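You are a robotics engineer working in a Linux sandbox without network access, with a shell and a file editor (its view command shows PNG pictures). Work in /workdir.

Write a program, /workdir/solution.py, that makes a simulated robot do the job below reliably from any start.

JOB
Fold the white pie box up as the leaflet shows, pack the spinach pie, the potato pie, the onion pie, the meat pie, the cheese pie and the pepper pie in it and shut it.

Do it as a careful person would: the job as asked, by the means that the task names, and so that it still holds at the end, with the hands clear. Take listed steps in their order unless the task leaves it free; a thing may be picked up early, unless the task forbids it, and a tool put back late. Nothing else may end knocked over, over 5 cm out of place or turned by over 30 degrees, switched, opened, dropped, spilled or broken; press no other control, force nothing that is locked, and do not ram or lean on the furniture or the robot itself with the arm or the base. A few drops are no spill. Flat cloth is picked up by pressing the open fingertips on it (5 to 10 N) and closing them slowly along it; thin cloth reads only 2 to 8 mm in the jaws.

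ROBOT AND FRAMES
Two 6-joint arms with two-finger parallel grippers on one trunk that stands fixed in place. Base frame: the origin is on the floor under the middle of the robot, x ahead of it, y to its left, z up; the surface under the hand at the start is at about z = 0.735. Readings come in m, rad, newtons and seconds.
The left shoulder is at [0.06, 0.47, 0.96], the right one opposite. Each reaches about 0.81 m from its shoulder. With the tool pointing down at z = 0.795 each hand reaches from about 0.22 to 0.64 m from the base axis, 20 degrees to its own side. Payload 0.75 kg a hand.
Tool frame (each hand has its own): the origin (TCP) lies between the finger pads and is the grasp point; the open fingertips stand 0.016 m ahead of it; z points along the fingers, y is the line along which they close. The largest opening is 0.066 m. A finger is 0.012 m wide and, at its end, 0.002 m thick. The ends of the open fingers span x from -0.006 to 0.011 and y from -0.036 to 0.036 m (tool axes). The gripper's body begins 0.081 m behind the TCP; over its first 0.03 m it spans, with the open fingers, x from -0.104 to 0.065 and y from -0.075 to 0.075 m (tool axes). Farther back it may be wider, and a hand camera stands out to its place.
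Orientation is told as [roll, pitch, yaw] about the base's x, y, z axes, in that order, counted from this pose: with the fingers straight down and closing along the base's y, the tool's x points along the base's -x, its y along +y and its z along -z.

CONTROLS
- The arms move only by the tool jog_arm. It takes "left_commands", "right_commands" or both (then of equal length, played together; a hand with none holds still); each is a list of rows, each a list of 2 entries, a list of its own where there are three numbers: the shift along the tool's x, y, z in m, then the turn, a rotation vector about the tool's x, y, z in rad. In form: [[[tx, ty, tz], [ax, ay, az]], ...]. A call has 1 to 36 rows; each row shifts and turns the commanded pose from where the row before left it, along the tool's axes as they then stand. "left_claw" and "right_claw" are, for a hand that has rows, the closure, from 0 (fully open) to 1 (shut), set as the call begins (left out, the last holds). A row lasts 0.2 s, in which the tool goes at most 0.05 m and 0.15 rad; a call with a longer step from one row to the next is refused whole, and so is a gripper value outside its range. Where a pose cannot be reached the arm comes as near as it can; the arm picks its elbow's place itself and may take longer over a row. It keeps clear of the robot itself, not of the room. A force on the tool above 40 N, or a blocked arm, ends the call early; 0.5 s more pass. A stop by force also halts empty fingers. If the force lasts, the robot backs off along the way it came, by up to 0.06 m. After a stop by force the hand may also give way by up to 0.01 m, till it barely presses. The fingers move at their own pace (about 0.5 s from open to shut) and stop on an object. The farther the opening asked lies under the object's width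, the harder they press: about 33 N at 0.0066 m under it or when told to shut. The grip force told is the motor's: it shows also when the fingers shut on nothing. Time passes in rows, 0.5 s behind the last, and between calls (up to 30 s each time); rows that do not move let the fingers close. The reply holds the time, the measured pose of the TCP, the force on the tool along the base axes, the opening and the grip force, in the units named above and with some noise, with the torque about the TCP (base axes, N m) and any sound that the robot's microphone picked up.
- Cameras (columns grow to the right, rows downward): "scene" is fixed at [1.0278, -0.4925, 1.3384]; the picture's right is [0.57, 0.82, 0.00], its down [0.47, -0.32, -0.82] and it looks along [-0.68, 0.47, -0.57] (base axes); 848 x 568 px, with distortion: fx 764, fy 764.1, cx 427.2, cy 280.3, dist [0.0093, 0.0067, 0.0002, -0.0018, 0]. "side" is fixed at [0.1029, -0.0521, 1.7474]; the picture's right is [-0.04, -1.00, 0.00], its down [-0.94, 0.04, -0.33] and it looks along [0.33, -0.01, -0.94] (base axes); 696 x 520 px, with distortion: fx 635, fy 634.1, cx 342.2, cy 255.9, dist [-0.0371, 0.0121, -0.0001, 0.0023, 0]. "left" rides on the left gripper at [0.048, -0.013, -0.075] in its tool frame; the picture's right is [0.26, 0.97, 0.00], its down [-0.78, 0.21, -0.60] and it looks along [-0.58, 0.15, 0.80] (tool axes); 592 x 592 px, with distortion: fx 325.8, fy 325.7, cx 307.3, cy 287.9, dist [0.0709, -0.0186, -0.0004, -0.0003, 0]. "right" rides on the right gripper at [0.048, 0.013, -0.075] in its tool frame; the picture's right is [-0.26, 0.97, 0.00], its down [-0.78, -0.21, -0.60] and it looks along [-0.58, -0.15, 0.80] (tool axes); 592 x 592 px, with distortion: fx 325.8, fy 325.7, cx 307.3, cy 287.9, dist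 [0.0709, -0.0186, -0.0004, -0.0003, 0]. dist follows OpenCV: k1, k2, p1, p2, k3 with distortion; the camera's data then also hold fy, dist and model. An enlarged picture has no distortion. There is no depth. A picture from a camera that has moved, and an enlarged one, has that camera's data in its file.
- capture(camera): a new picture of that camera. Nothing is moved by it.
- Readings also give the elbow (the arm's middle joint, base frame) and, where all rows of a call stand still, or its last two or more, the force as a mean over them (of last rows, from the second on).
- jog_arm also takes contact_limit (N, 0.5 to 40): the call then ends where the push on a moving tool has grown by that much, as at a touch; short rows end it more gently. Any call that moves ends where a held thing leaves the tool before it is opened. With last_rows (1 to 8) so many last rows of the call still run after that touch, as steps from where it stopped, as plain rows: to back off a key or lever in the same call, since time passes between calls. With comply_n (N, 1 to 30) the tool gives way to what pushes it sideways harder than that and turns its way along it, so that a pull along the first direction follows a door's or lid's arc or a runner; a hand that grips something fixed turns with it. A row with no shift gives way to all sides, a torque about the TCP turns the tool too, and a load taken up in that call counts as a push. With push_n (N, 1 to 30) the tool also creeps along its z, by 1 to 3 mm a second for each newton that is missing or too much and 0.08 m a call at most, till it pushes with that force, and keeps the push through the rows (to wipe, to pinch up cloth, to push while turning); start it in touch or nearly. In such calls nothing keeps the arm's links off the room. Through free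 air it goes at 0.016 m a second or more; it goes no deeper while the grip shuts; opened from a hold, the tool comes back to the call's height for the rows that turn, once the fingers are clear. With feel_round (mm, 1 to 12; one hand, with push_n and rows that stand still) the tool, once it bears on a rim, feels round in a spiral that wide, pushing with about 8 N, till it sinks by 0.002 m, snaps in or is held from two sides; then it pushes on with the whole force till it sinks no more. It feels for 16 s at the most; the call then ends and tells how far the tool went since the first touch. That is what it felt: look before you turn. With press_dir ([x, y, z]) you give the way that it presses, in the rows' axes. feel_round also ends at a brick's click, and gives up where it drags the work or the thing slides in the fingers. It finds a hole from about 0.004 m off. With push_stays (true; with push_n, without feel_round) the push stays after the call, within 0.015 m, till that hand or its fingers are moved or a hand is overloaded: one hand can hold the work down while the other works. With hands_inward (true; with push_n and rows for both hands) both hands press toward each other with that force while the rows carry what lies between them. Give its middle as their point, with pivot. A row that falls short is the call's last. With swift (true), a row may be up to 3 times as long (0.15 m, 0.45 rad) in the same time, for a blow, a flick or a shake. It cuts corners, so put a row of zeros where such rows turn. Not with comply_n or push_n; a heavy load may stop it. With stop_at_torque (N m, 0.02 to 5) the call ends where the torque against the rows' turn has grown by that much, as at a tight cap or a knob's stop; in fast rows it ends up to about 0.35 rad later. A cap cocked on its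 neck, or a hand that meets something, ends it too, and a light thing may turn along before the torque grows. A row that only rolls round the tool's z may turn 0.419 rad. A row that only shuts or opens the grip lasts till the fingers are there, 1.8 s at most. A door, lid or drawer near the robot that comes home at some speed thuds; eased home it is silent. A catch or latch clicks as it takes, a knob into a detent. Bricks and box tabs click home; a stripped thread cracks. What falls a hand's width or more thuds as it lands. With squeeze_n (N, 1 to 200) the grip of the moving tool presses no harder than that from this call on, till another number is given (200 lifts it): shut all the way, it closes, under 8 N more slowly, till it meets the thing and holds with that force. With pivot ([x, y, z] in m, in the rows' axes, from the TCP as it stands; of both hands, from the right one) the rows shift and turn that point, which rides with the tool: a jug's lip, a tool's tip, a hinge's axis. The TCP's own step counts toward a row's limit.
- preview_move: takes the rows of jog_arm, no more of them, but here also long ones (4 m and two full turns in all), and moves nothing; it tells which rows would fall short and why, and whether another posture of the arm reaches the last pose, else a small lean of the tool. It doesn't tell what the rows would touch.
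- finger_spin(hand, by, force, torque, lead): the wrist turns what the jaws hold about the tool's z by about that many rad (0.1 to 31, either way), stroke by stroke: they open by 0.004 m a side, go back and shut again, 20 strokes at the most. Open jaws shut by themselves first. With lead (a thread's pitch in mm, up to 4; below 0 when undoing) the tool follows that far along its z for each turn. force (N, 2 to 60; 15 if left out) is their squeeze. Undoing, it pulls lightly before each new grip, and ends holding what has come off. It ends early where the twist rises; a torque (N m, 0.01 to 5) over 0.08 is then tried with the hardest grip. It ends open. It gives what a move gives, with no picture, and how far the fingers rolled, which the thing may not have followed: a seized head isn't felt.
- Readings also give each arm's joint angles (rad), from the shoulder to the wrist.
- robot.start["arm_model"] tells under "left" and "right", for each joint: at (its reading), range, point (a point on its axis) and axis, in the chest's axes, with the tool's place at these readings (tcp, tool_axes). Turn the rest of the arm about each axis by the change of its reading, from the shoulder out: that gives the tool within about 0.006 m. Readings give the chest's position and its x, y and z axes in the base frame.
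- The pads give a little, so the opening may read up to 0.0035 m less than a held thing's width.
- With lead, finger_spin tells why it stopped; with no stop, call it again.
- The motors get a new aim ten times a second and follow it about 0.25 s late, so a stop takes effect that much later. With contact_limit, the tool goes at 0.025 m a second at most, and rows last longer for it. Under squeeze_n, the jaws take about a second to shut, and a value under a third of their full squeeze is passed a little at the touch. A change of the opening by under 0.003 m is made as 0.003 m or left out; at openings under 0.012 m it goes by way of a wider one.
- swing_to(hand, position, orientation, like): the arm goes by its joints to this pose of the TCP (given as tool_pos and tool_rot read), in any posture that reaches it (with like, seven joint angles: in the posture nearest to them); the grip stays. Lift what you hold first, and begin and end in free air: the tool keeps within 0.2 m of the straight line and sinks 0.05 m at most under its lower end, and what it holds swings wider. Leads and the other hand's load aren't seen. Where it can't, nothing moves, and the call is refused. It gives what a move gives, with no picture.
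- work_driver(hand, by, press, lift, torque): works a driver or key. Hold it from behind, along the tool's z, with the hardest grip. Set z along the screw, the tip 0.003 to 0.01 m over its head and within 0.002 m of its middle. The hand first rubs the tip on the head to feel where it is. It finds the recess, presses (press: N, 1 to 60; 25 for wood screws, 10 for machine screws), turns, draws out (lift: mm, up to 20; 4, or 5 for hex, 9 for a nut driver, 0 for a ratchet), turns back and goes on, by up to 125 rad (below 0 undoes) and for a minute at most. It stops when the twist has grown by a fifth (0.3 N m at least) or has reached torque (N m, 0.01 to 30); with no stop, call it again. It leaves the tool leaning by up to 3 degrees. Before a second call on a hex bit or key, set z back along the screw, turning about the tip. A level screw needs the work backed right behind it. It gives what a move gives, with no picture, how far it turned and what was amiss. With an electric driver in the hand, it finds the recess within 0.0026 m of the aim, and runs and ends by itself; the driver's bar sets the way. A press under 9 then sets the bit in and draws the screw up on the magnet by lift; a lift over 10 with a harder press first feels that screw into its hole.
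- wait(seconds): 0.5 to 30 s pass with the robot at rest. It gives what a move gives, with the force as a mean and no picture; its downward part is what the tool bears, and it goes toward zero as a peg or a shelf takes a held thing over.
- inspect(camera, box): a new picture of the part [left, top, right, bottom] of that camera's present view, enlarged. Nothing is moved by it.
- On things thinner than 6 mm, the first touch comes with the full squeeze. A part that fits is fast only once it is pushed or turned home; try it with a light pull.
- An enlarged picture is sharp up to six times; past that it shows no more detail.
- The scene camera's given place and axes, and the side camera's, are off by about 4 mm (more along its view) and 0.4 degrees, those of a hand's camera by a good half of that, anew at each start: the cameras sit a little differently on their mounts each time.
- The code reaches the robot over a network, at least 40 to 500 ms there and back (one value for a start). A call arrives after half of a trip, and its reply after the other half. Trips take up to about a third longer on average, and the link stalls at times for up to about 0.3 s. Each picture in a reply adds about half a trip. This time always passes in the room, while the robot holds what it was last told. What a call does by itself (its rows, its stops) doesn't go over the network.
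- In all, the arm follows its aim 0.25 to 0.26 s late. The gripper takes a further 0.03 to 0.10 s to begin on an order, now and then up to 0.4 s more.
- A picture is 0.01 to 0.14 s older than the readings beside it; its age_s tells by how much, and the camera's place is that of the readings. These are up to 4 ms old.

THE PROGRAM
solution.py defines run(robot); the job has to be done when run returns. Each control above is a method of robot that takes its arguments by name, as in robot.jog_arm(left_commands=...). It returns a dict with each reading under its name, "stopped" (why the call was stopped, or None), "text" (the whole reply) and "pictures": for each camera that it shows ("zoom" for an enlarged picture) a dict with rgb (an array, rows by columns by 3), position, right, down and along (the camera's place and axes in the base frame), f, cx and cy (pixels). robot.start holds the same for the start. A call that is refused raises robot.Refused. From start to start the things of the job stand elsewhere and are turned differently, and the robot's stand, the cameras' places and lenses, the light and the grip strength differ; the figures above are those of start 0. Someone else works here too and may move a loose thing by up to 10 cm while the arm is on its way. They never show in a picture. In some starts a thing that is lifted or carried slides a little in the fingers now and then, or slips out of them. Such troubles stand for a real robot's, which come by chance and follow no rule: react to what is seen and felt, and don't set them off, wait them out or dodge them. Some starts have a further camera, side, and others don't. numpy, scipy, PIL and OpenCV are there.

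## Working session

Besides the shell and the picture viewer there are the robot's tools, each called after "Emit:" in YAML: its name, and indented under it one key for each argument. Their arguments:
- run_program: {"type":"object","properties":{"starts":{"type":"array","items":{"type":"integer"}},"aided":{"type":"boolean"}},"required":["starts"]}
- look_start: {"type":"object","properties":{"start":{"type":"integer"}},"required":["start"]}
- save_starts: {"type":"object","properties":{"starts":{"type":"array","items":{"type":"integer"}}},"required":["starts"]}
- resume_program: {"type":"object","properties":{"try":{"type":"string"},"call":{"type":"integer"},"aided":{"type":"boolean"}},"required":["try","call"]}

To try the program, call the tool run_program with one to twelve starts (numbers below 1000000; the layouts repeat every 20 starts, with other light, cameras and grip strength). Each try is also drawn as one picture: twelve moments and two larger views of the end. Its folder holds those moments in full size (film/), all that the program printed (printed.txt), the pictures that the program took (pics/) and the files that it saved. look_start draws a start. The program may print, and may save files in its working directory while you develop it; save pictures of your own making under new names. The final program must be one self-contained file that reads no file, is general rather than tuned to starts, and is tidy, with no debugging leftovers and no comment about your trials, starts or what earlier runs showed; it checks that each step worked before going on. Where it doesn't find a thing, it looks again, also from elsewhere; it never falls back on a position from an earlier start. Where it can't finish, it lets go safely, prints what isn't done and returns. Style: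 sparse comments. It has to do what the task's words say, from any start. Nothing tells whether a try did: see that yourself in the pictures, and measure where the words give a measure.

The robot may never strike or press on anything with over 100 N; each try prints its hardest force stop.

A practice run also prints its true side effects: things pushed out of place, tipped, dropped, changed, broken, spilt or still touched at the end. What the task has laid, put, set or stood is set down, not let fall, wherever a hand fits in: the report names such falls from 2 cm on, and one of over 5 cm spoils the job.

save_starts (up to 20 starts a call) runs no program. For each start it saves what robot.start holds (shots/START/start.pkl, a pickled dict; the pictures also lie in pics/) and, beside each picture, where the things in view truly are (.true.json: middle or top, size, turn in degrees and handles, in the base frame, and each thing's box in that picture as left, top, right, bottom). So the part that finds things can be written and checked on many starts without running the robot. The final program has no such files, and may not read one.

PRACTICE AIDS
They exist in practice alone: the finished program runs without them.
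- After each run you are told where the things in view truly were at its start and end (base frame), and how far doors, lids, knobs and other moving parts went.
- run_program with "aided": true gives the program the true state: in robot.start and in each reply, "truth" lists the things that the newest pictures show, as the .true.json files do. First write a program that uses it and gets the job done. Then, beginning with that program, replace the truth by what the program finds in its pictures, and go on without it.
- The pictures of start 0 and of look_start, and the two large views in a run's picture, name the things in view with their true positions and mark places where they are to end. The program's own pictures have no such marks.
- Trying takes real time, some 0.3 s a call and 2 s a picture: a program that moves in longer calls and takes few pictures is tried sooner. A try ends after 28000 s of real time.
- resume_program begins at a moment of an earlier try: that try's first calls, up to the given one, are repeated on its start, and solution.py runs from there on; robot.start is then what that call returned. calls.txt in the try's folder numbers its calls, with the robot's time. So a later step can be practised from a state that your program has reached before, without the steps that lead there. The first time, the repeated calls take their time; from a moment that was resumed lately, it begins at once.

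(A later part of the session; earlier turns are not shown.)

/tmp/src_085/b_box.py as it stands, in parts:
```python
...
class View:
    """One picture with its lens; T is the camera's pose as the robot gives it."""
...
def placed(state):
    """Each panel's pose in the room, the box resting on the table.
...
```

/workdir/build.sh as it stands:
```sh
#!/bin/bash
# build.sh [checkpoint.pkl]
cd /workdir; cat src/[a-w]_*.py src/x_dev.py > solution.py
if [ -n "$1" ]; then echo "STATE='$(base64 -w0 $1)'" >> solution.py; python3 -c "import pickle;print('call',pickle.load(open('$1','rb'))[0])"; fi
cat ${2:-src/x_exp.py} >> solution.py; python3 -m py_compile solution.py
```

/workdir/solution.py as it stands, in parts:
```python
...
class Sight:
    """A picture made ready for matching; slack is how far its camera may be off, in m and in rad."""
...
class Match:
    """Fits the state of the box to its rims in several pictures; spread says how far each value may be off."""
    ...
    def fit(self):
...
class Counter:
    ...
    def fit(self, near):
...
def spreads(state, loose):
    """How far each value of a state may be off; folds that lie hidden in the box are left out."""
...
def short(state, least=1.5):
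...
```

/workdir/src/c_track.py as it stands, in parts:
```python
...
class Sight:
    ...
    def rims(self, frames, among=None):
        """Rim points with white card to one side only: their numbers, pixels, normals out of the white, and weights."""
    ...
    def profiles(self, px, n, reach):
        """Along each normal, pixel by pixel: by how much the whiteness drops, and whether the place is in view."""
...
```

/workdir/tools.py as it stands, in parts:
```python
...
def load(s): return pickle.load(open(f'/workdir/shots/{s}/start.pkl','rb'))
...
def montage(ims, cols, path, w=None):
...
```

View /tmp/m.png

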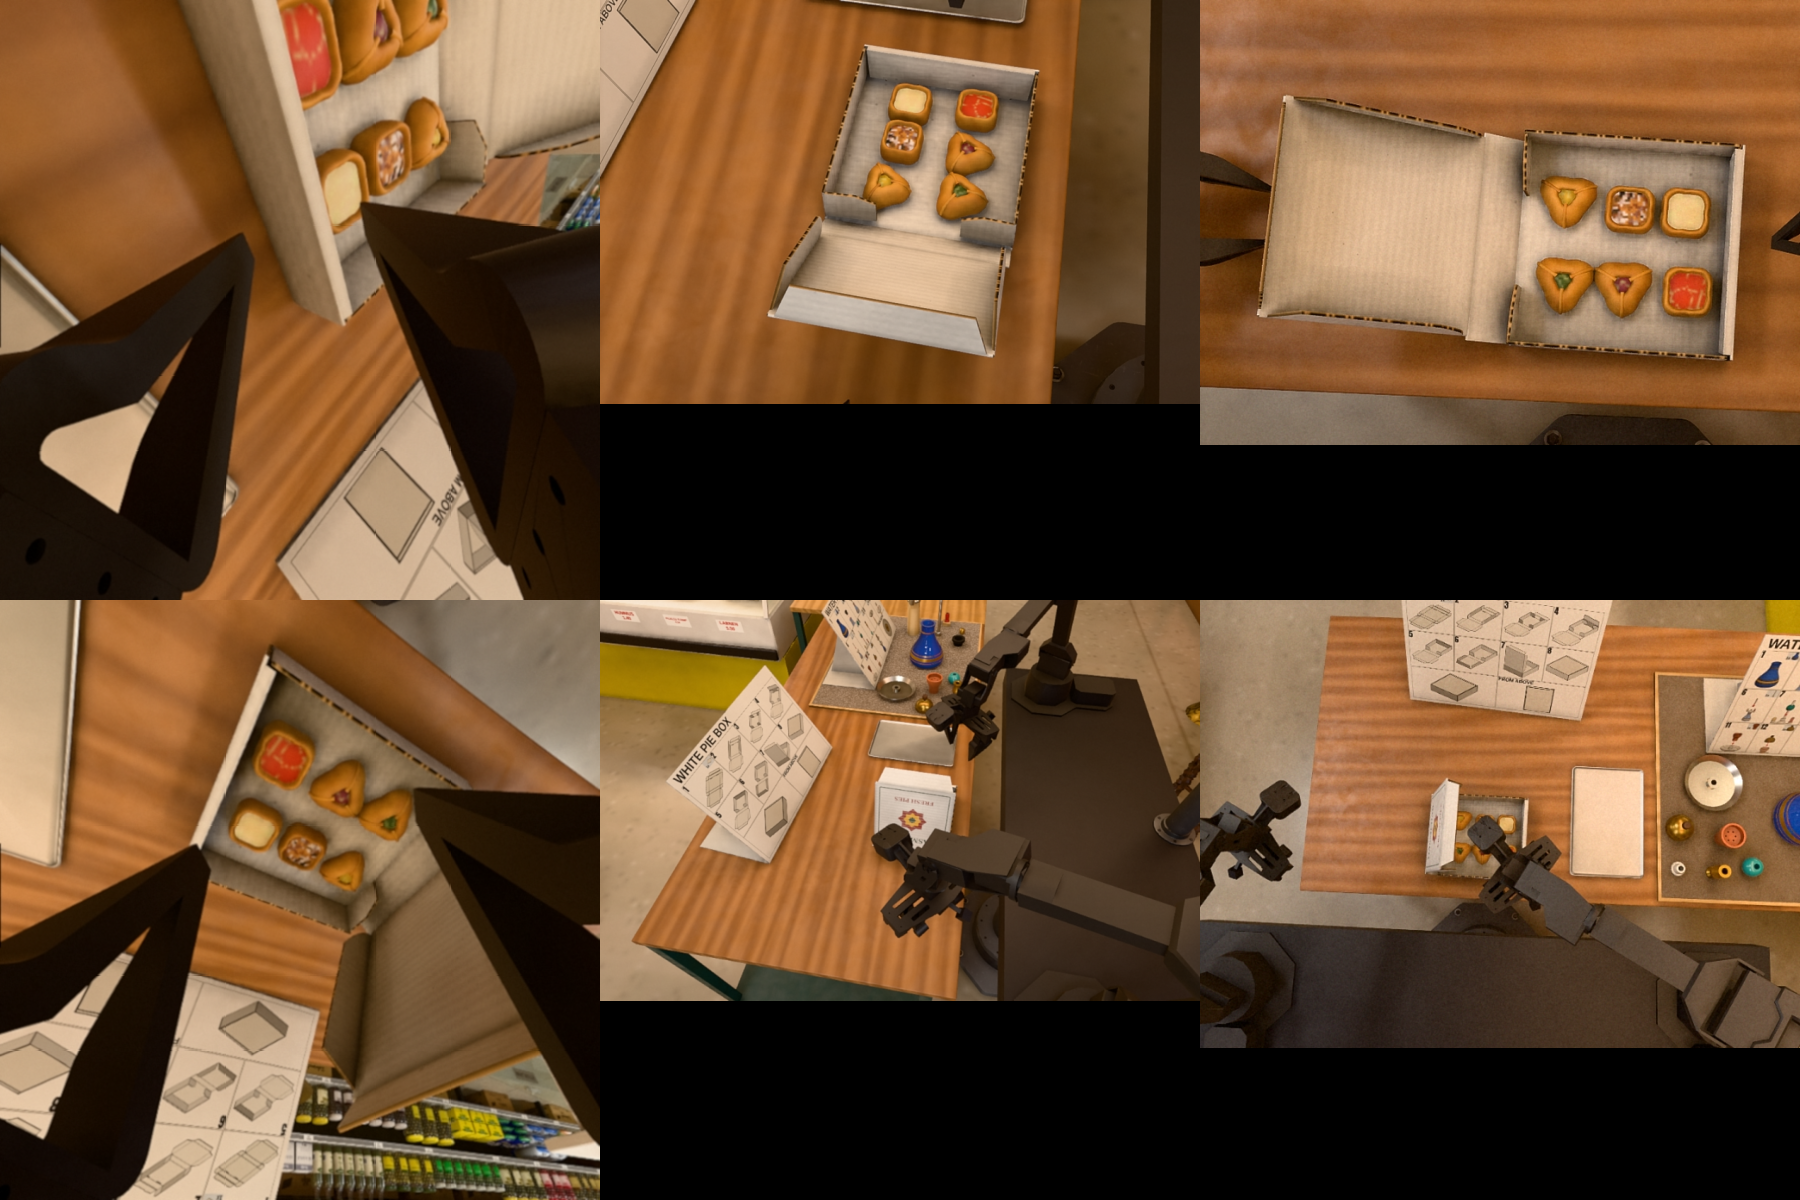

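View /workdir/runs/096_start116/film/08_893s.png

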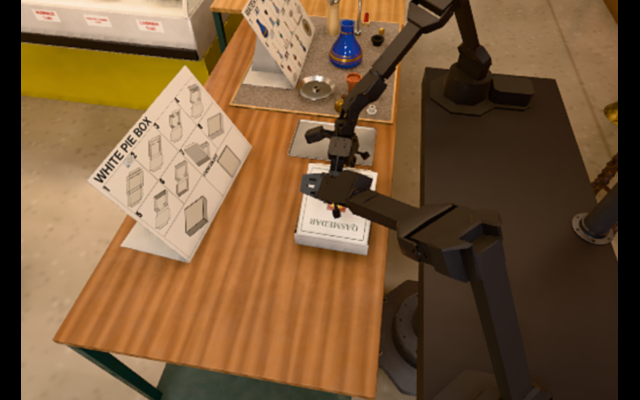

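```bash
cd /workdir && cat src/c_track.py
```

```text
def _prisms():
    """Each panel as planes (normals, offsets), and which of them are white rather than cut."""
    out = {}
    for name, (_, _, outline) in PANELS.items():
        edge = np.roll(outline, -1, 0) - outline
        sides = np.c_[edge[:, 1], -edge[:, 0]] / np.linalg.norm(edge, axis=1)[:, None]
        _, normals, cut = EDGES[name]
        white = [cut[normals @ n > 0.9999].mean() < 0.5 if (normals @ n > 0.9999).any() else False for n in sides]
        out[name] = (np.vstack([np.c_[sides, np.zeros(len(sides))], EZ, -EZ]),
                     np.r_[(outline * sides).sum(1), CARD / 2, CARD / 2], np.r_[white, True, True])
    return out


PRISMS = _prisms()
RIM_PANEL = np.concatenate([np.full(2 * len(p), k) for k, (p, _, _) in enumerate(EDGES.values())])
RIM_POINT = np.vstack([np.c_[p, np.full(len(p), z)] for p, _, _ in EDGES.values() for z in (-CARD / 2, CARD / 2)])
RIM_ALONG = np.vstack([np.c_[-n[:, 1], n[:, 0], np.zeros(len(n))] for _, n, _ in EDGES.values() for _ in range(2)])
POSE_KEYS = ('x', 'y', 'yaw', 'roll', 'pitch', 'rise')
FOLDS = [name for name in PANELS if name != 'floor']


def carried_by(name):
    """A panel and all that hang on it."""
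    return [name] + [child for other in FOLDS if PANELS[other][0] == name for child in carried_by(other)]


def rim_points(frames, index):
    F = np.array(list(frames.values()))[RIM_PANEL[index]]
    return np.einsum('nij,nj->ni', F[:, :3, :3], RIM_POINT[index]) + F[:, :3, 3]


def cast(frames, rays):
    """For rays from the frames' origin: how far each goes to the card, and whether it meets a white face."""
    depth, white = np.full(len(rays), np.inf), np.zeros(len(rays), bool)
    for name, F in frames.items():
        normals, offsets, faces = PRISMS[name]
        normals = normals @ F[:3, :3].T
        slope = normals @ rays.T + 1e-12
        t = (offsets + normals @ F[:3, 3])[:, None] / slope
        entries = np.where(slope < 0, t, -np.inf)
        entry = entries.max(0)
        hit = (entry > 0) & (entry < depth) & (entry < np.where(slope > 0, t, np.inf).min(0))
        depth[hit], white[hit] = entry[hit], faces[entries[:, hit].argmax(0)]
    return depth, white


class Sight:
    """A picture made ready for matching; slack is how far its camera may be off, in m and in rad."""

    def __init__(self, view, camera, slack):
        self.view, self.camera, self.slack = view, camera, np.repeat(slack, 3)
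        rgb = cv2.GaussianBlur(view.rgb.astype(np.float32), (0, 0), 0.9)
        self.whiteness = np.log(rgb[..., 2] + 8) - 0.5 * np.log(rgb[..., 0] + 8)
        dark = (rgb.max(2) < 0.31 * np.percentile(rgb[..., 0], 90)).astype(np.uint8)
        hands = cv2.dilate(cv2.morphologyEx(dark, cv2.MORPH_OPEN, np.ones((9, 9))), np.ones((9, 9)))
        self.clear = np.pad(1 - hands[4:-4, 4:-4], 4).astype(np.float32)

    def rims(self, frames, among=None):
        """Rim points with white card to one side only: their numbers, pixels, normals out of the white, and weights."""
        view, I = self.view, inv(self.camera)
        frames = {name: I @ F for name, F in frames.items()}
        index = np.arange(len(RIM_PANEL)) if among is None else among
        Q = rim_points(frames, index)
        along = np.einsum('nij,nj->ni', np.array(list(frames.values()))[RIM_PANEL[index], :3, :3], RIM_ALONG[index])
        keep = view.within(view.pixels(Q), -20) & (Q[:, 2] > 0.03)
        keep[keep] = cast(frames, Q[keep])[0] > 1 - 0.0008 / Q[keep, 2]
        index, Q, along = index[keep], Q[keep], along[keep]
        aside = np.cross(Q, along)
        aside *= (1.5 * Q[:, 2] / view.f[0] / (np.linalg.norm(aside, axis=1) + 1e-9))[:, None]
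        side = cast(frames, Q - aside)[1].astype(int) - cast(frames, Q + aside)[1]
        index, Q, along, aside = (a[side != 0] for a in (index, Q, along, aside * side[:, None]))
        px, n = image_normals(view, Q, along, aside / np.linalg.norm(aside, axis=1)[:, None])
        return index, px, n, np.minimum(np.linalg.norm(view.pixels(Q + 0.004 * along) - px, axis=1) / 4, 1)

    def profiles(self, px, n, reach):
        """Along each normal, pixel by pixel: by how much the whiteness drops, and whether the place is in view."""
        if not len(px):
            return np.zeros((2, 0, 2 * reach + 1))
        spots = px[:, None] + np.arange(-reach - 1.5, reach + 2)[:, None] * n[:, None]
        values = sample(self.whiteness, spots)
        clear = sample(self.clear, (spots[:, 1:-2] + spots[:, 2:-1]) / 2)
        return (values[:, :-3] - values[:, 3:]) * clear, clear

    def pixels(self, frames, index, nudge=np.zeros(6)):
        return self.view.pixels(apply(inv(self.camera @ pose(nudge[:3], rotv(nudge[3:]))), rim_points(frames, index)))

    def edges(self):
        """For twelve directions, how much each pixel speaks for an edge nearby that faces that way."""
        dx, dy = (cv2.Sobel(self.whiteness, cv2.CV_32F, *order, scale=-3 / 8) for order in ((1, 0), (0, 1)))
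        drops = [np.clip((dx * c + dy * s - 0.7 * np.abs(dy * c - dx * s)) / 0.15, 0, 1) for c, s in COMPASS[::4].astype(np.float32)]
        return np.array([(cv2.blur(cv2.dilate(drop, np.ones((7, 7))), (7, 7)) - 0.5) * self.clear for drop in drops])


def merit(drop, clear, blur):
    """How much each place of a profile speaks for an edge there or within blur pixels, and how much against."""
    strength = np.clip(drop / 0.2, 0, 1).astype(np.float32)
    if blur and len(strength):
        strength = cv2.blur(cv2.dilate(strength, np.ones((1, blur // 2 * 2 + 1))), (blur // 2 * 2 + 1, 1))
    return (strength - 0.5) * clear


def search_table(sights, state):
    """The state in which the box, slid and turned on the table, best fits the pictures."""
    moves = np.pad(grid(0, 0.13, 0.005).reshape(-1, 1, 2), ((0, 0), (0, 0), (0, 1)))
    edges, best = [sight.edges() for sight in sights], (-np.inf, state)
    for turn in range(-24, 25, 3):
        turned = {**state, 'yaw': state['yaw'] + turn}
        frames, score = placed(turned), np.zeros(len(moves))
        for sight, table in zip(sights, edges):
            index, _, n, weight = (part[::3] for part in sight.rims(frames))
            px = sight.view.pixels(apply(inv(sight.camera), rim_points(frames, index) + moves))
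            column, row = np.moveaxis(np.clip(np.rint(px).astype(int), 0, sight.view.size - 1), -1, 0)
            score += table[(n @ COMPASS[::4].T).argmax(1), row, column] @ weight
        if score.max() > best[0]:
            dx, dy, _ = moves[score.argmax(), 0]
            best = (score.max(), {**turned, 'x': state['x'] + dx, 'y': state['y'] + dy})
    return best[1]


class Match:
    """Fits the state of the box to its rims in several pictures; spread says how far each value may be off."""

    def __init__(self, sights, state, spread):
        self.sights, self.spread = [copy(sight) for sight in sights], spread
        self.prior = {key: state.get(key, 0.0) for key in (*POSE_KEYS, *FOLDS)}
        self.state = dict(self.prior)
        self.nudges = [np.zeros(6) for _ in sights]
        self.count = self.share = 0.0

    def linearised(self, keys):
        """For each picture its rims, and by how many pixels they move for one spread of each value."""
        frames = placed(self.state)
        steps = [0.01 if self.state[key] >= 0 else -0.01 for key in keys]
        moved = [placed({**self.state, key: self.state[key] + step * self.spread[key]}) for key, step in zip(keys, steps)]
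        for sight in self.sights:
            index, px, n, weight = sight.rims(frames)
            J = np.array([((sight.pixels(other, index) - px) * n).sum(1) / step for other, step in zip(moved, steps)])
            yield sight, index, px, n, weight, J.T

    def shift(self, keys, x):
        for key, value in zip(keys, x):
            self.state[key] += value * self.spread[key]

    def offsets(self, keys):
        return np.array([(self.state[key] - self.prior[key]) / self.spread[key] for key in keys])

    def search_pose(self, keys):
        rng = np.random.default_rng(0)
        for scale in (1.0, 0.5, 0.25):
            trials = np.vstack([np.zeros(len(keys)), rng.normal(0, scale, (1200, len(keys)))])
            score = -((trials + self.offsets(keys)) ** 2).sum(1)
            for sight, _, px, n, weight, J in self.linearised(keys):
                if len(px):
                    usual = scale * np.sqrt((J ** 2).sum(1).mean())
                    reach = int(min(3 * usual, 120)) + 4
                    table = merit(*sight.profiles(px, n, reach), int(usual / 3) + 3)
                    at = np.clip(np.rint(J @ trials.T).astype(int) + reach, 0, 2 * reach)
                    score += weight @ np.take_along_axis(table, at, 1)
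            self.shift(keys, trials[score.argmax()])

    def search_fold(self, name):
        among = np.flatnonzero(np.isin(RIM_PANEL, [list(PANELS).index(k) for k in carried_by(name)]))
        step = 1.5 if name in ('back', 'lid') else 3
        angles = self.prior[name] + np.arange(-2.5 * self.spread[name], 2.5 * self.spread[name] + 0.1, step)
        angles = angles[(angles > -15) & (angles < 130)]
        scores = []
        for angle in angles:
            frames, score = placed({**self.state, name: angle}), -0.5 * ((angle - self.prior[name]) / self.spread[name]) ** 2
            for sight in self.sights:
                _, px, n, weight = sight.rims(frames, among)
                score += weight @ merit(*sight.profiles(px, n, 4), 4)[:, 4]
            scores.append(score)
        self.state[name] = angles[np.argmax(scores)]

    def refine(self, reaches):
        keys = list(self.spread)
        size = len(keys) + 6 * len(self.sights)
        for reach in reaches:
            A, b, w, seen = [], [], [], []
            for k, (sight, index, px, n, weight, J) in enumerate(self.linearised(keys)):
                drop, clear = sight.profiles(px, n, reach + 1)
                at, height = edge_peaks(drop * (1 - 0.4 * np.abs(np.linspace(-1, 1, 2 * reach + 3))), np.arange(-reach - 1, reach + 2))
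                found, frames = height > 0.07, placed(self.state)
                rows = np.zeros((len(px), size))
                rows[:, :len(keys)] = J
                for i, e in enumerate(np.diag(sight.slack)):
                    rows[:, len(keys) + 6 * k + i] = ((sight.pixels(frames, index, 0.01 * e) - px) * n).sum(1) * 100
                A.append(rows[found]), b.append(at[found]), w.append((weight * np.minimum(height / 0.2, 1))[found])
                seen.append((weight * clear[:, reach + 1], found & (np.abs(at) < 2)))
            A, b, w = np.vstack(A), np.concatenate(b), np.concatenate(w) * 0.25
            start, x = np.concatenate([self.offsets(keys)] + self.nudges), np.zeros(size)
            for scale in (reach, reach / 2, reach / 3, reach / 4):
                W = w / (1 + ((A @ x - b) / max(scale, 0.8)) ** 2) ** 2
                x = np.linalg.solve(A.T @ (A * W[:, None]) + np.eye(size), A.T @ (W * b) - start)
            self.shift(keys, x)
            for sight, nudge, d in zip(self.sights, self.nudges, x[len(keys):].reshape(-1, 6)):
                nudge += d
                sight.camera = sight.camera @ pose(d[:3] * sight.slack[:3], rotv(d[3:] * sight.slack[3:]))
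        weight, found = (np.concatenate(part) for part in zip(*seen))
        self.count, self.share = weight.sum(), weight @ found / (weight.sum() + 10)

    def unless(self, other):
        """This match, unless clearly more of the other's rim points show in the pictures."""
        return other if other.share > self.share + 0.04 else self

    def fit(self):
        self.search_pose([key for key in POSE_KEYS if key in self.spread])
        loose = [name for name in FOLDS if self.spread.get(name, 0) > 5]
        if loose:
            self.refine((4,))
        for name in loose:
            self.search_fold(name)
        self.refine((7, 5, 4, 3))
        return self
```

```bash
cd /workdir && for d in runs/08[56]_start* runs/091_start*; do echo "$(basename $d) $(grep -h '^gripped\|^@ [0-9]* down' $d/log.txt | awk '/gripped/{printf "%s ", $2*1000} /down/{printf "(%s) ", $4*1000}')"; done; grep -n "gripped\|STOPPED" runs/09[234]_start77/log.txt | cut -c1-200 | head -60
```

```text
085_start41 43.2 (43.2) 42.1 (42.1) 41.3 (41.3) 38.6 (38.6) 37.7 (37.7) 38.1 (38.1) 
085_start43 41.2 (41.2) 42.3 (42.3) 42.6 (42.6) 39.8 (39.8) 37 (37.3) 37.7 (37.7) 
085_start44 43.7 (43.7) 41.8 (41.8) 43.4 (43.4) 39.4 (39.6) 37.3 (37.4) 37.4 (37.4) 
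085_start45 43.2 (42.8) 40 (40) 41.8 (41.8) 37.4 (37.4) 37.1 (37.1) 38.5 (38.9) 
086_start46 43.1 (41.6) 42.8 (42.6) 40.5 (40.5) 38.4 (38.4) 36.7 (36.7) 37 (37) 
086_start48 43.4 (43.4) 43.4 (43.2) 43.9 (43.9) 38.5 (38.5) 39.2 (39.2) 39.8 (39.8) 
086_start49 43.7 (43.7) 41.1 (41.1) 40 (40) 39.3 (39.3) 39.3 (39.3) 39.3 (39.3) 
086_start50 43.8 (44) 43.4 (44.2) 43 (43) 39.2 (39.2) 40.3 (40.3) 40.3 (40.3) 
086_start51 41.5 (41.5) 41.8 (42) 41.5 (41.2) 40.3 (37.4) 38.6 (38.6) 37.1 (36.8) 
086_start52 39.8 (39.8) 42.3 (42.3) 41.7 (41.7) 38.2 (38.2) 39.1 (39.1) 38.9 (38.9) 
086_start56 41.2 (41.2) 41.5 (41.5) 41.8 (41.8) 37.7 (37.7) 37.7 (37.7) 39.4 (39.4) 
086_start67 39.3 (39.3) 40.5 (40.5) 
091_start50 42.7 (42.9) 44.6 (44.6) 42.6 (42.6) 39.2 (39.2) 39 (38.9) 39 (39) 
091_start60 42.8 (42.8) 43.7 (43.7) 43.1 (43.1) 38.6 (38.6) 40.3 (40.3) 42.3 (38.6) 
091_start62 40.1 (40.1) 42.5 (42.5) 44.5 (44.5) 38.1 (38.1) 39.1 (39.1) 39.4 (39.4) 
091_start67 40.2 (40.2) 41.7 (41.7) 40.2 (40.2) 39.3 (39.3) 37.8 (37.8) 36 (36.3) 
091_start73 
091_start74 39.2 (39.2) 42.5 (42.5) 42.5 (42.5) 39.2 (38.9) 38.5 (38.5) 38.9 (38.9) 
091_start75 43.7 (43.8) 40.5 (40.5) 40.8 (40.6) 36.6 (36.6) 38.9 (38.9) 37.9 (37.9) 
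091_start77 37.4 (37.4) 42.5 (42.2) 41 (41) 38.9 (39.1) 38.2 (38.2) 38.9 (38.9) 
091_start78 43.7 (43.7) 43.7 (43.7) 39.4 (40.8) 39.2 (39.2) 39.2 (39.2) 39.4 (39.4) 
091_start79 42.9 (42.9) 40.8 (40.8) 40.5 (41.7) 36.3 (36.3) 38.4 (38.4) 36.3 (36.3) 
runs/092_start77/log.txt:24:STOPPED stopped in row 1 (right hand): the held thing left the tool; the commanded pose is now the measured one
runs/092_start77/log.txt:28:STOPPED stopped in row 1 (right hand): the held thing left the tool; the commanded pose is now the measured one
runs/092_start77/log.txt:32:STOPPED stopped in row 1 (right hand): the held thing left the tool; the commanded pose is now the measured one
runs/092_start77/log.txt:36:STOPPED stopped in row 1 (right hand): the held thing left the tool; the commanded pose is now the measured one
runs/092_start77/log.txt:40:STOPPED stopped in row 1 (right hand): the held thing left the tool; the commanded pose is now the measured one
runs/092_start77/log.txt:41:STOPPED stopped in row 1 (right hand): the held thing left the tool; the commanded pose is now the measured one
runs/093_start77/log.txt:25:gripped 0.0384 2.1 [2.33 0.45 0.5 ]
runs/093_start77/log.txt:36:gripped 0.0394 2.1 [-0.54 -0.06  0.08]
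runs/093_start77/log.txt:45:gripped 0.0425 1.9 [-0.01 -0.27 -0.89]
runs/093_start77/log.txt:54:gripped 0.0422 1.0 [ 1.38  1.58 -0.36]
runs/093_start77/log.txt:65:gripped 0.0418 2.5 [1.49 2.5  1.07]
```

```bash
cd /workdir && ./build.sh && cat > /tmp/t_lid.py <<'E'
import sys,pickle,time
sys.path.insert(0,'/workdir')
import os; os.chdir('/tmp')
from solution import *
def sights(r):
    out=[]
    for v in r['views']:
        w=View.__new__(View); w.rgb=cv2.imdecode(v['png'],1); w.f,w.c,w.dist,w.T=v['f'],v['c'],v['dist'],v['T']; w.size=np.array(w.rgb.shape[1::-1])
        out.append(Sight(w,v['camera'],tuple(v['slack'])))
    return out
d='/workdir/runs/096_start116/'
base=pickle.load(open(d+'rec_0566.pkl','rb'))['state']
for n in (566,572,582,590):
    r=pickle.load(open(d+f'rec_{n:04d}.pkl','rb')); S=sights(r)
    print(n,'true',short(r['true']))
    for b,l in ((90,91),(62,54),(56,25),(42,0)):
        o={**base,'back':b,'lid':l,'lip':70 if l<80 else 88}
        t=time.time()
        m=Match(S,o,spreads(o,dict(back=8,lid=10,lip=15))).fit()
        print('  ',b,l,round(m.count),round(m.share,2),short({k:m.state[k] for k in ('x','y','yaw','back','lid','lip','front')}),round(time.time()-t,1))
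E
python3 /tmp/t_lid.py; sed -n 1,200p src/b_box.py | grep -n "class View" -A 32
```

```text
566 true x=389 y=12 yaw=1 ear-=90 side-=90 front=90 top=78 inner=101 wing-=96 lid=54 lip=33
   90 91 615 0.67 x=391 y=-2 yaw=-1 back=60 lid=125 lip=88 front=88 0.7
   62 54 691 0.73 x=392 y=-2 yaw=-1 back=54 lid=53 lip=54 front=89 1.0
   56 25 708 0.82 x=392 y=-2 yaw=-1 back=59 lid=45 lip=68 front=89 0.9
   42 0 698 0.53 x=392 y=-3 yaw=-1 back=60 lid=16 lip=87 front=89 0.9
572 true x=389 y=11 yaw=0 ear-=90 side-=90 front=90 top=78 inner=101 wing-=96 lid=54 lip=33
   90 91 799 0.62 x=391 y=-1 yaw=-1 back=65 lid=120 lip=88 front=89 0.8
   62 54 814 0.81 x=392 y=-2 yaw=-1 back=55 lid=50 lip=54 front=89 1.0
   56 25 829 0.7 x=392 y=-2 yaw=-1 back=59 lid=44 lip=54 front=89 1.2
   42 0 846 0.52 x=393 y=-2 yaw=-1 back=38 lid=-13 lip=81 front=89 1.1
582 true x=390 y=-1 yaw=-1 side-=90 heel-=90 back=53 wing-=96 lid=54 lip=33 wing+=97
   90 91 610 0.4 x=392 y=0 yaw=-1 back=90 lid=95 lip=88 front=90 0.9
   62 54 704 0.92 x=393 y=-2 yaw=-1 back=52 lid=55 lip=35 front=89 1.1
   56 25 677 0.79 x=393 y=-0 yaw=-1 back=62 lid=42 lip=51 front=89 1.1
   42 0 925 0.5 x=393 y=-2 yaw=-1 back=52 lid=5 lip=41 front=90 1.0
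590 true x=390 y=13 yaw=-1 ear-=90 front=90 top=78 inner=101 wing-=96 lid=54 lip=33 wing+=97
   90 91 468 0.75 x=390 y=-4 yaw=-1 back=85 lid=78 lip=88 front=88 0.8
   62 54 425 0.93 x=393 y=-3 yaw=-1 back=53 lid=53 lip=42 front=89 1.0
   56 25 424 0.92 x=393 y=-3 yaw=-1 back=55 lid=51 lip=44 front=89 0.8
   42 0 490 0.58 x=393 y=-3 yaw=-1 back=50 lid=2 lip=57 front=90 0.8
91:class View:
92-    """One picture with its lens; T is the camera's pose as the robot gives it."""
93-
94-    def __init__(self, picture):
95-        self.rgb = picture['rgb']
96-        axes = np.c_[picture['right'], picture['down'], picture['along']]
97-        u, _, vt = np.linalg.svd(axes)
98-        self.T = pose(picture['position'], u @ vt)
99-        self.f = np.array([picture['f'], picture.get('fy', picture['f'])])
100-        self.c = np.array([picture['cx'], picture['cy']])
101-        dist = picture.get('dist')
102-        self.dist = np.zeros(5) if dist is None else np.asarray(dist, float)
103-        self.size = np.array(self.rgb.shape[1::-1])
104-
105-    def pixels(self, P):
106-        """Pixels of points given in the camera's frame."""
107-        z = np.maximum(P[..., 2], 1e-3)
108-        x, y = np.clip(P[..., 0] / z, -1.3, 1.3), np.clip(P[..., 1] / z, -1.3, 1.3)
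109-        k1, k2, p1, p2, k3 = self.dist
110-        r2 = x * x + y * y
111-        g = 1 + r2 * (k1 + r2 * (k2 + r2 * k3))
112-        xd = x * g + 2 * p1 * x * y + p2 * (r2 + 2 * x * x)
113-        yd = y * g + p1 * (r2 + 2 * y * y) + 2 * p2 * x * y
114-        return np.stack([xd, yd], -1) * self.f + self.c
115-
116-    def rays(self, px):
117-        K = np.array([[self.f[0], 0, self.c[0]], [0, self.f[1], self.c[1]], [0, 0, 1]])
118-        xy = cv2.undistortPoints(np.asarray(px, float).reshape(-1, 1, 2), K, self.dist).reshape(-1, 2)
119-        return np.c_[xy, np.ones(len(xy))]
120-
121-    def within(self, px, margin=2):
122-        return ((px >= margin) & (px <= self.size - 1 - margin)).all(-1)
123-
```

```bash
cd /workdir && cat > /tmp/t_lid2.py <<'E'
exec(open('/tmp/t_lid.py').read().split("d='/workdir")[0])
import glob
for d in sorted(glob.glob('/workdir/runs/08[56]_start*')+glob.glob('/workdir/runs/09[16]_start*')):
    fs=sorted(glob.glob(d+'/rec_*.pkl'))
    if not fs: continue
    r=pickle.load(open(fs[-1],'rb'))
    if r['state']['lid']<80 or '116' in d: continue
    S=sights(r); out=[]
    for k in (len(S),1):
      for b,l in ((90,91),(55,53),(55,28),(42,0)):
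        o={**r['state'],'back':b,'lid':l,'lip':60 if l<80 else 88}
        m=Match(S[:k],o,spreads(o,dict(back=8,lid=10,lip=15) if l<80 else dict(back=3,lid=4))).fit()
        out.append(f"{m.share:.2f}({m.state['back']+m.state['lid']:.0f})")
      out.append('|')
    print(d[-12:],len(S),*out,flush=True)
E
timeout 550 python3 /tmp/t_lid2.py
```

```text
/085_start41 3 0.81(180) 0.55(126) 0.51(91) 0.52(12) | 0.55(181) 0.65(80) 0.65(89) 0.65(64) |
/085_start43 3 0.81(181) 0.53(126) 0.54(99) 0.51(50) | 0.97(180) 0.78(74) 0.77(81) 0.79(67) |
/085_start44 3 0.80(181) 0.51(94) 0.51(100) 0.48(54) | 0.51(183) 0.65(71) 0.59(84) 0.64(63) |
/085_start45 3 0.88(179) 0.68(150) 0.64(100) 0.56(29) | 0.64(182) 0.70(84) 0.63(73) 0.59(66) |
/086_start46 3 0.86(181) 0.65(82) 0.68(57) 0.65(56) | 0.87(182) 0.66(77) 0.66(70) 0.68(68) |
/086_start48 3 0.93(181) 0.65(91) 0.60(84) 0.64(38) | 0.94(181) 0.70(80) 0.69(73) 0.73(70) |
/086_start49 3 0.91(179) 0.53(99) 0.64(87) 0.58(31) | 0.95(179) 0.76(78) 0.77(82) 0.76(70) |
/086_start50 3 0.92(183) 0.61(81) 0.63(79) 0.64(16) | 0.87(183) 0.71(76) 0.69(78) 0.69(72) |
/086_start51 3 0.93(182) 0.67(148) 0.65(100) 0.62(12) | 0.96(181) 0.74(73) 0.74(83) 0.74(66) |
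/086_start52 3 0.83(181) 0.59(87) 0.55(79) 0.60(10) | 0.53(184) 0.52(77) 0.68(71) 0.67(70) |
/086_start56 3 0.75(179) 0.56(106) 0.61(107) 0.62(50) | 0.90(180) 0.65(74) 0.65(81) 0.65(81) |
/091_start50 3 0.94(181) 0.64(82) 0.68(108) 0.67(17) | 0.95(182) 0.73(81) 0.74(79) 0.73(69) |
/091_start60 3 0.95(179) 0.61(90) 0.62(92) 0.64(13) | 0.96(179) 0.77(77) 0.76(85) 0.76(67) |
/091_start62 3 0.93(182) 0.58(151) 0.65(89) 0.58(32) | 0.96(182) 0.74(75) 0.73(85) 0.75(73) |
/091_start67 3 0.90(182) 0.43(96) 0.53(92) 0.55(48) | 0.95(182) 0.68(77) 0.61(84) 0.69(78) |
/091_start74 3 0.89(181) 0.75(147) 0.58(122) 0.52(11) | 0.92(179) 0.65(82) 0.68(77) 0.66(64) |
/091_start75 3 0.92(182) 0.61(126) 0.60(124) 0.62(10) | 0.95(182) 0.75(74) 0.75(73) 0.77(32) |
/091_start77 3 0.63(183) 0.55(76) 0.55(62) 0.59(14) | 0.85(183) 0.66(72) 0.64(76) 0.66(75) |
/091_start78 3 0.83(180) 0.52(147) 0.67(91) 0.62(13) | 0.85(182) 0.66(75) 0.64(76) 0.64(75) |
/091_start79 3 0.90(182) 0.80(150) 0.60(95) 0.57(30) | 0.96(182) 0.77(75) 0.75(72) 0.78(66) |
096_start101 3 0.95(183) 0.80(137) 0.76(87) 0.64(41) | 0.96(181) 0.74(78) 0.73(85) 0.73(75) |
096_start103 3 0.84(183) 0.57(93) 0.59(92) 0.59(42) | 0.39(182) 0.51(80) 0.61(73) 0.64(64) |
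096_start105 3 0.78(181) 0.62(100) 0.60(91) 0.61(71) | 0.90(180) 0.70(80) 0.71(88) 0.71(60) |
096_start108 3 0.91(181) 0.46(125) 0.50(42) 0.54(31) | 0.89(181) 0.65(79) 0.64(80) 0.67(71) |
096_start110 3 0.89(180) 0.60(99) 0.61(95) 0.61(50) | 0.95(178) 0.68(72) 0.67(73) 0.66(71) |
096_start112 3 0.66(182) 0.54(92) 0.55(100) 0.54(63) | 0.86(182) 0.65(70) 0.67(71) 0.60(64) |
096_start119 3 0.94(181) 0.63(96) 0.67(52) 0.67(52) | 0.96(180) 0.76(71) 0.76(70) 0.76(65) |
/096_start25 3 0.94(181) 0.61(138) 0.56(108) 0.61(28) | 0.72(182) 0.63(76) 0.64(72) 0.70(66) |
/096_start51 3 0.93(181) 0.63(90) 0.65(100) 0.58(11) | 0.97(180) 0.74(69) 0.73(79) 0.75(69) |
/096_start73 3 0.78(181) 0.48(126) 0.48(95) 0.50(16) | 0.85(180) 0.64(77) 0.64(64) 0.66(68) |
/096_start77 3 0.90(180) 0.57(74) 0.58(63) 0.58(58) | 0.95(180) 0.72(70) 0.72(65) 0.70(62) |
```

```bash
cd /workdir && cat > /tmp/t_lid3.py <<'E'
exec(open('/tmp/t_lid.py').read().split("d='/workdir")[0])
import glob
from tools import montage
ims=[]
for d in sys.argv[1:]:
    fs=sorted(glob.glob('/workdir/runs/'+d+'/rec_*.pkl'))
    r=pickle.load(open(fs[-1],'rb')); S=sights(r)
    o=r['state']
    m=Match(S,o,spreads(o,dict(back=3,lid=4))).fit()
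    print(d,m.share,'prior',short({k:o[k] for k in ('x','y','yaw','back','lid')}),'got',short({k:m.state[k] for k in ('x','y','yaw','back','lid')}),'log',r['share'],short({k:r['got'][k] for k in ('x','y','yaw','back','lid')}),'true',short(r['true']))
    for s in m.sights:
        im=s.view.rgb.copy(); _,px,n,w=s.rims(placed(m.state))
        drop,clear=s.profiles(px,n,3)
        for p,dd,c in zip(px,drop.max(1),clear[:,3]): cv2.circle(im,tuple(int(a) for a in p),2,(0,255,0) if dd>.07 else (255,0,0) if c>.5 else (0,0,255),-1)
        ims.append(im)
montage(ims,3,'/tmp/m.png',w=520)
E
python3 /tmp/t_lid3.py 091_start77 096_start112 096_start103
```

```text
091_start77 0.630329761532884 prior x=392 y=-12 yaw=-0 back=90 lid=91 got x=392 y=-12 yaw=-0 back=89 lid=93 log 0.779728575179276 x=392 y=-13 yaw=-0 back=88 lid=95 true x=393 y=-7 yaw=0 side-=90 ear-=90 front=89 top=80 inner=99 wing-=95 lid=94 lip=86
096_start112 0.6565265213018452 prior x=389 y=-9 yaw=-1 back=90 lid=91 got x=389 y=-5 yaw=0 back=88 lid=94 log 0.6707581005740383 x=389 y=-5 yaw=0 back=89 lid=93 true x=391 y=-6 yaw=-0 side-=89 ear-=90 front=89 top=80 inner=98 wing-=92 lid=93 lip=87
096_start103 0.8363867476002537 prior x=392 y=-11 yaw=-1 back=90 lid=91 got x=393 y=-7 yaw=-1 back=89 lid=94 log 0.8363867476002537 x=393 y=-7 yaw=-1 back=89 lid=94 true x=399 y=-2 yaw=-0 side-=90 ear-=90 front=89 top=82 inner=97 wing-=95 lid=93 ear+=90 lip=87 wing+=100
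```

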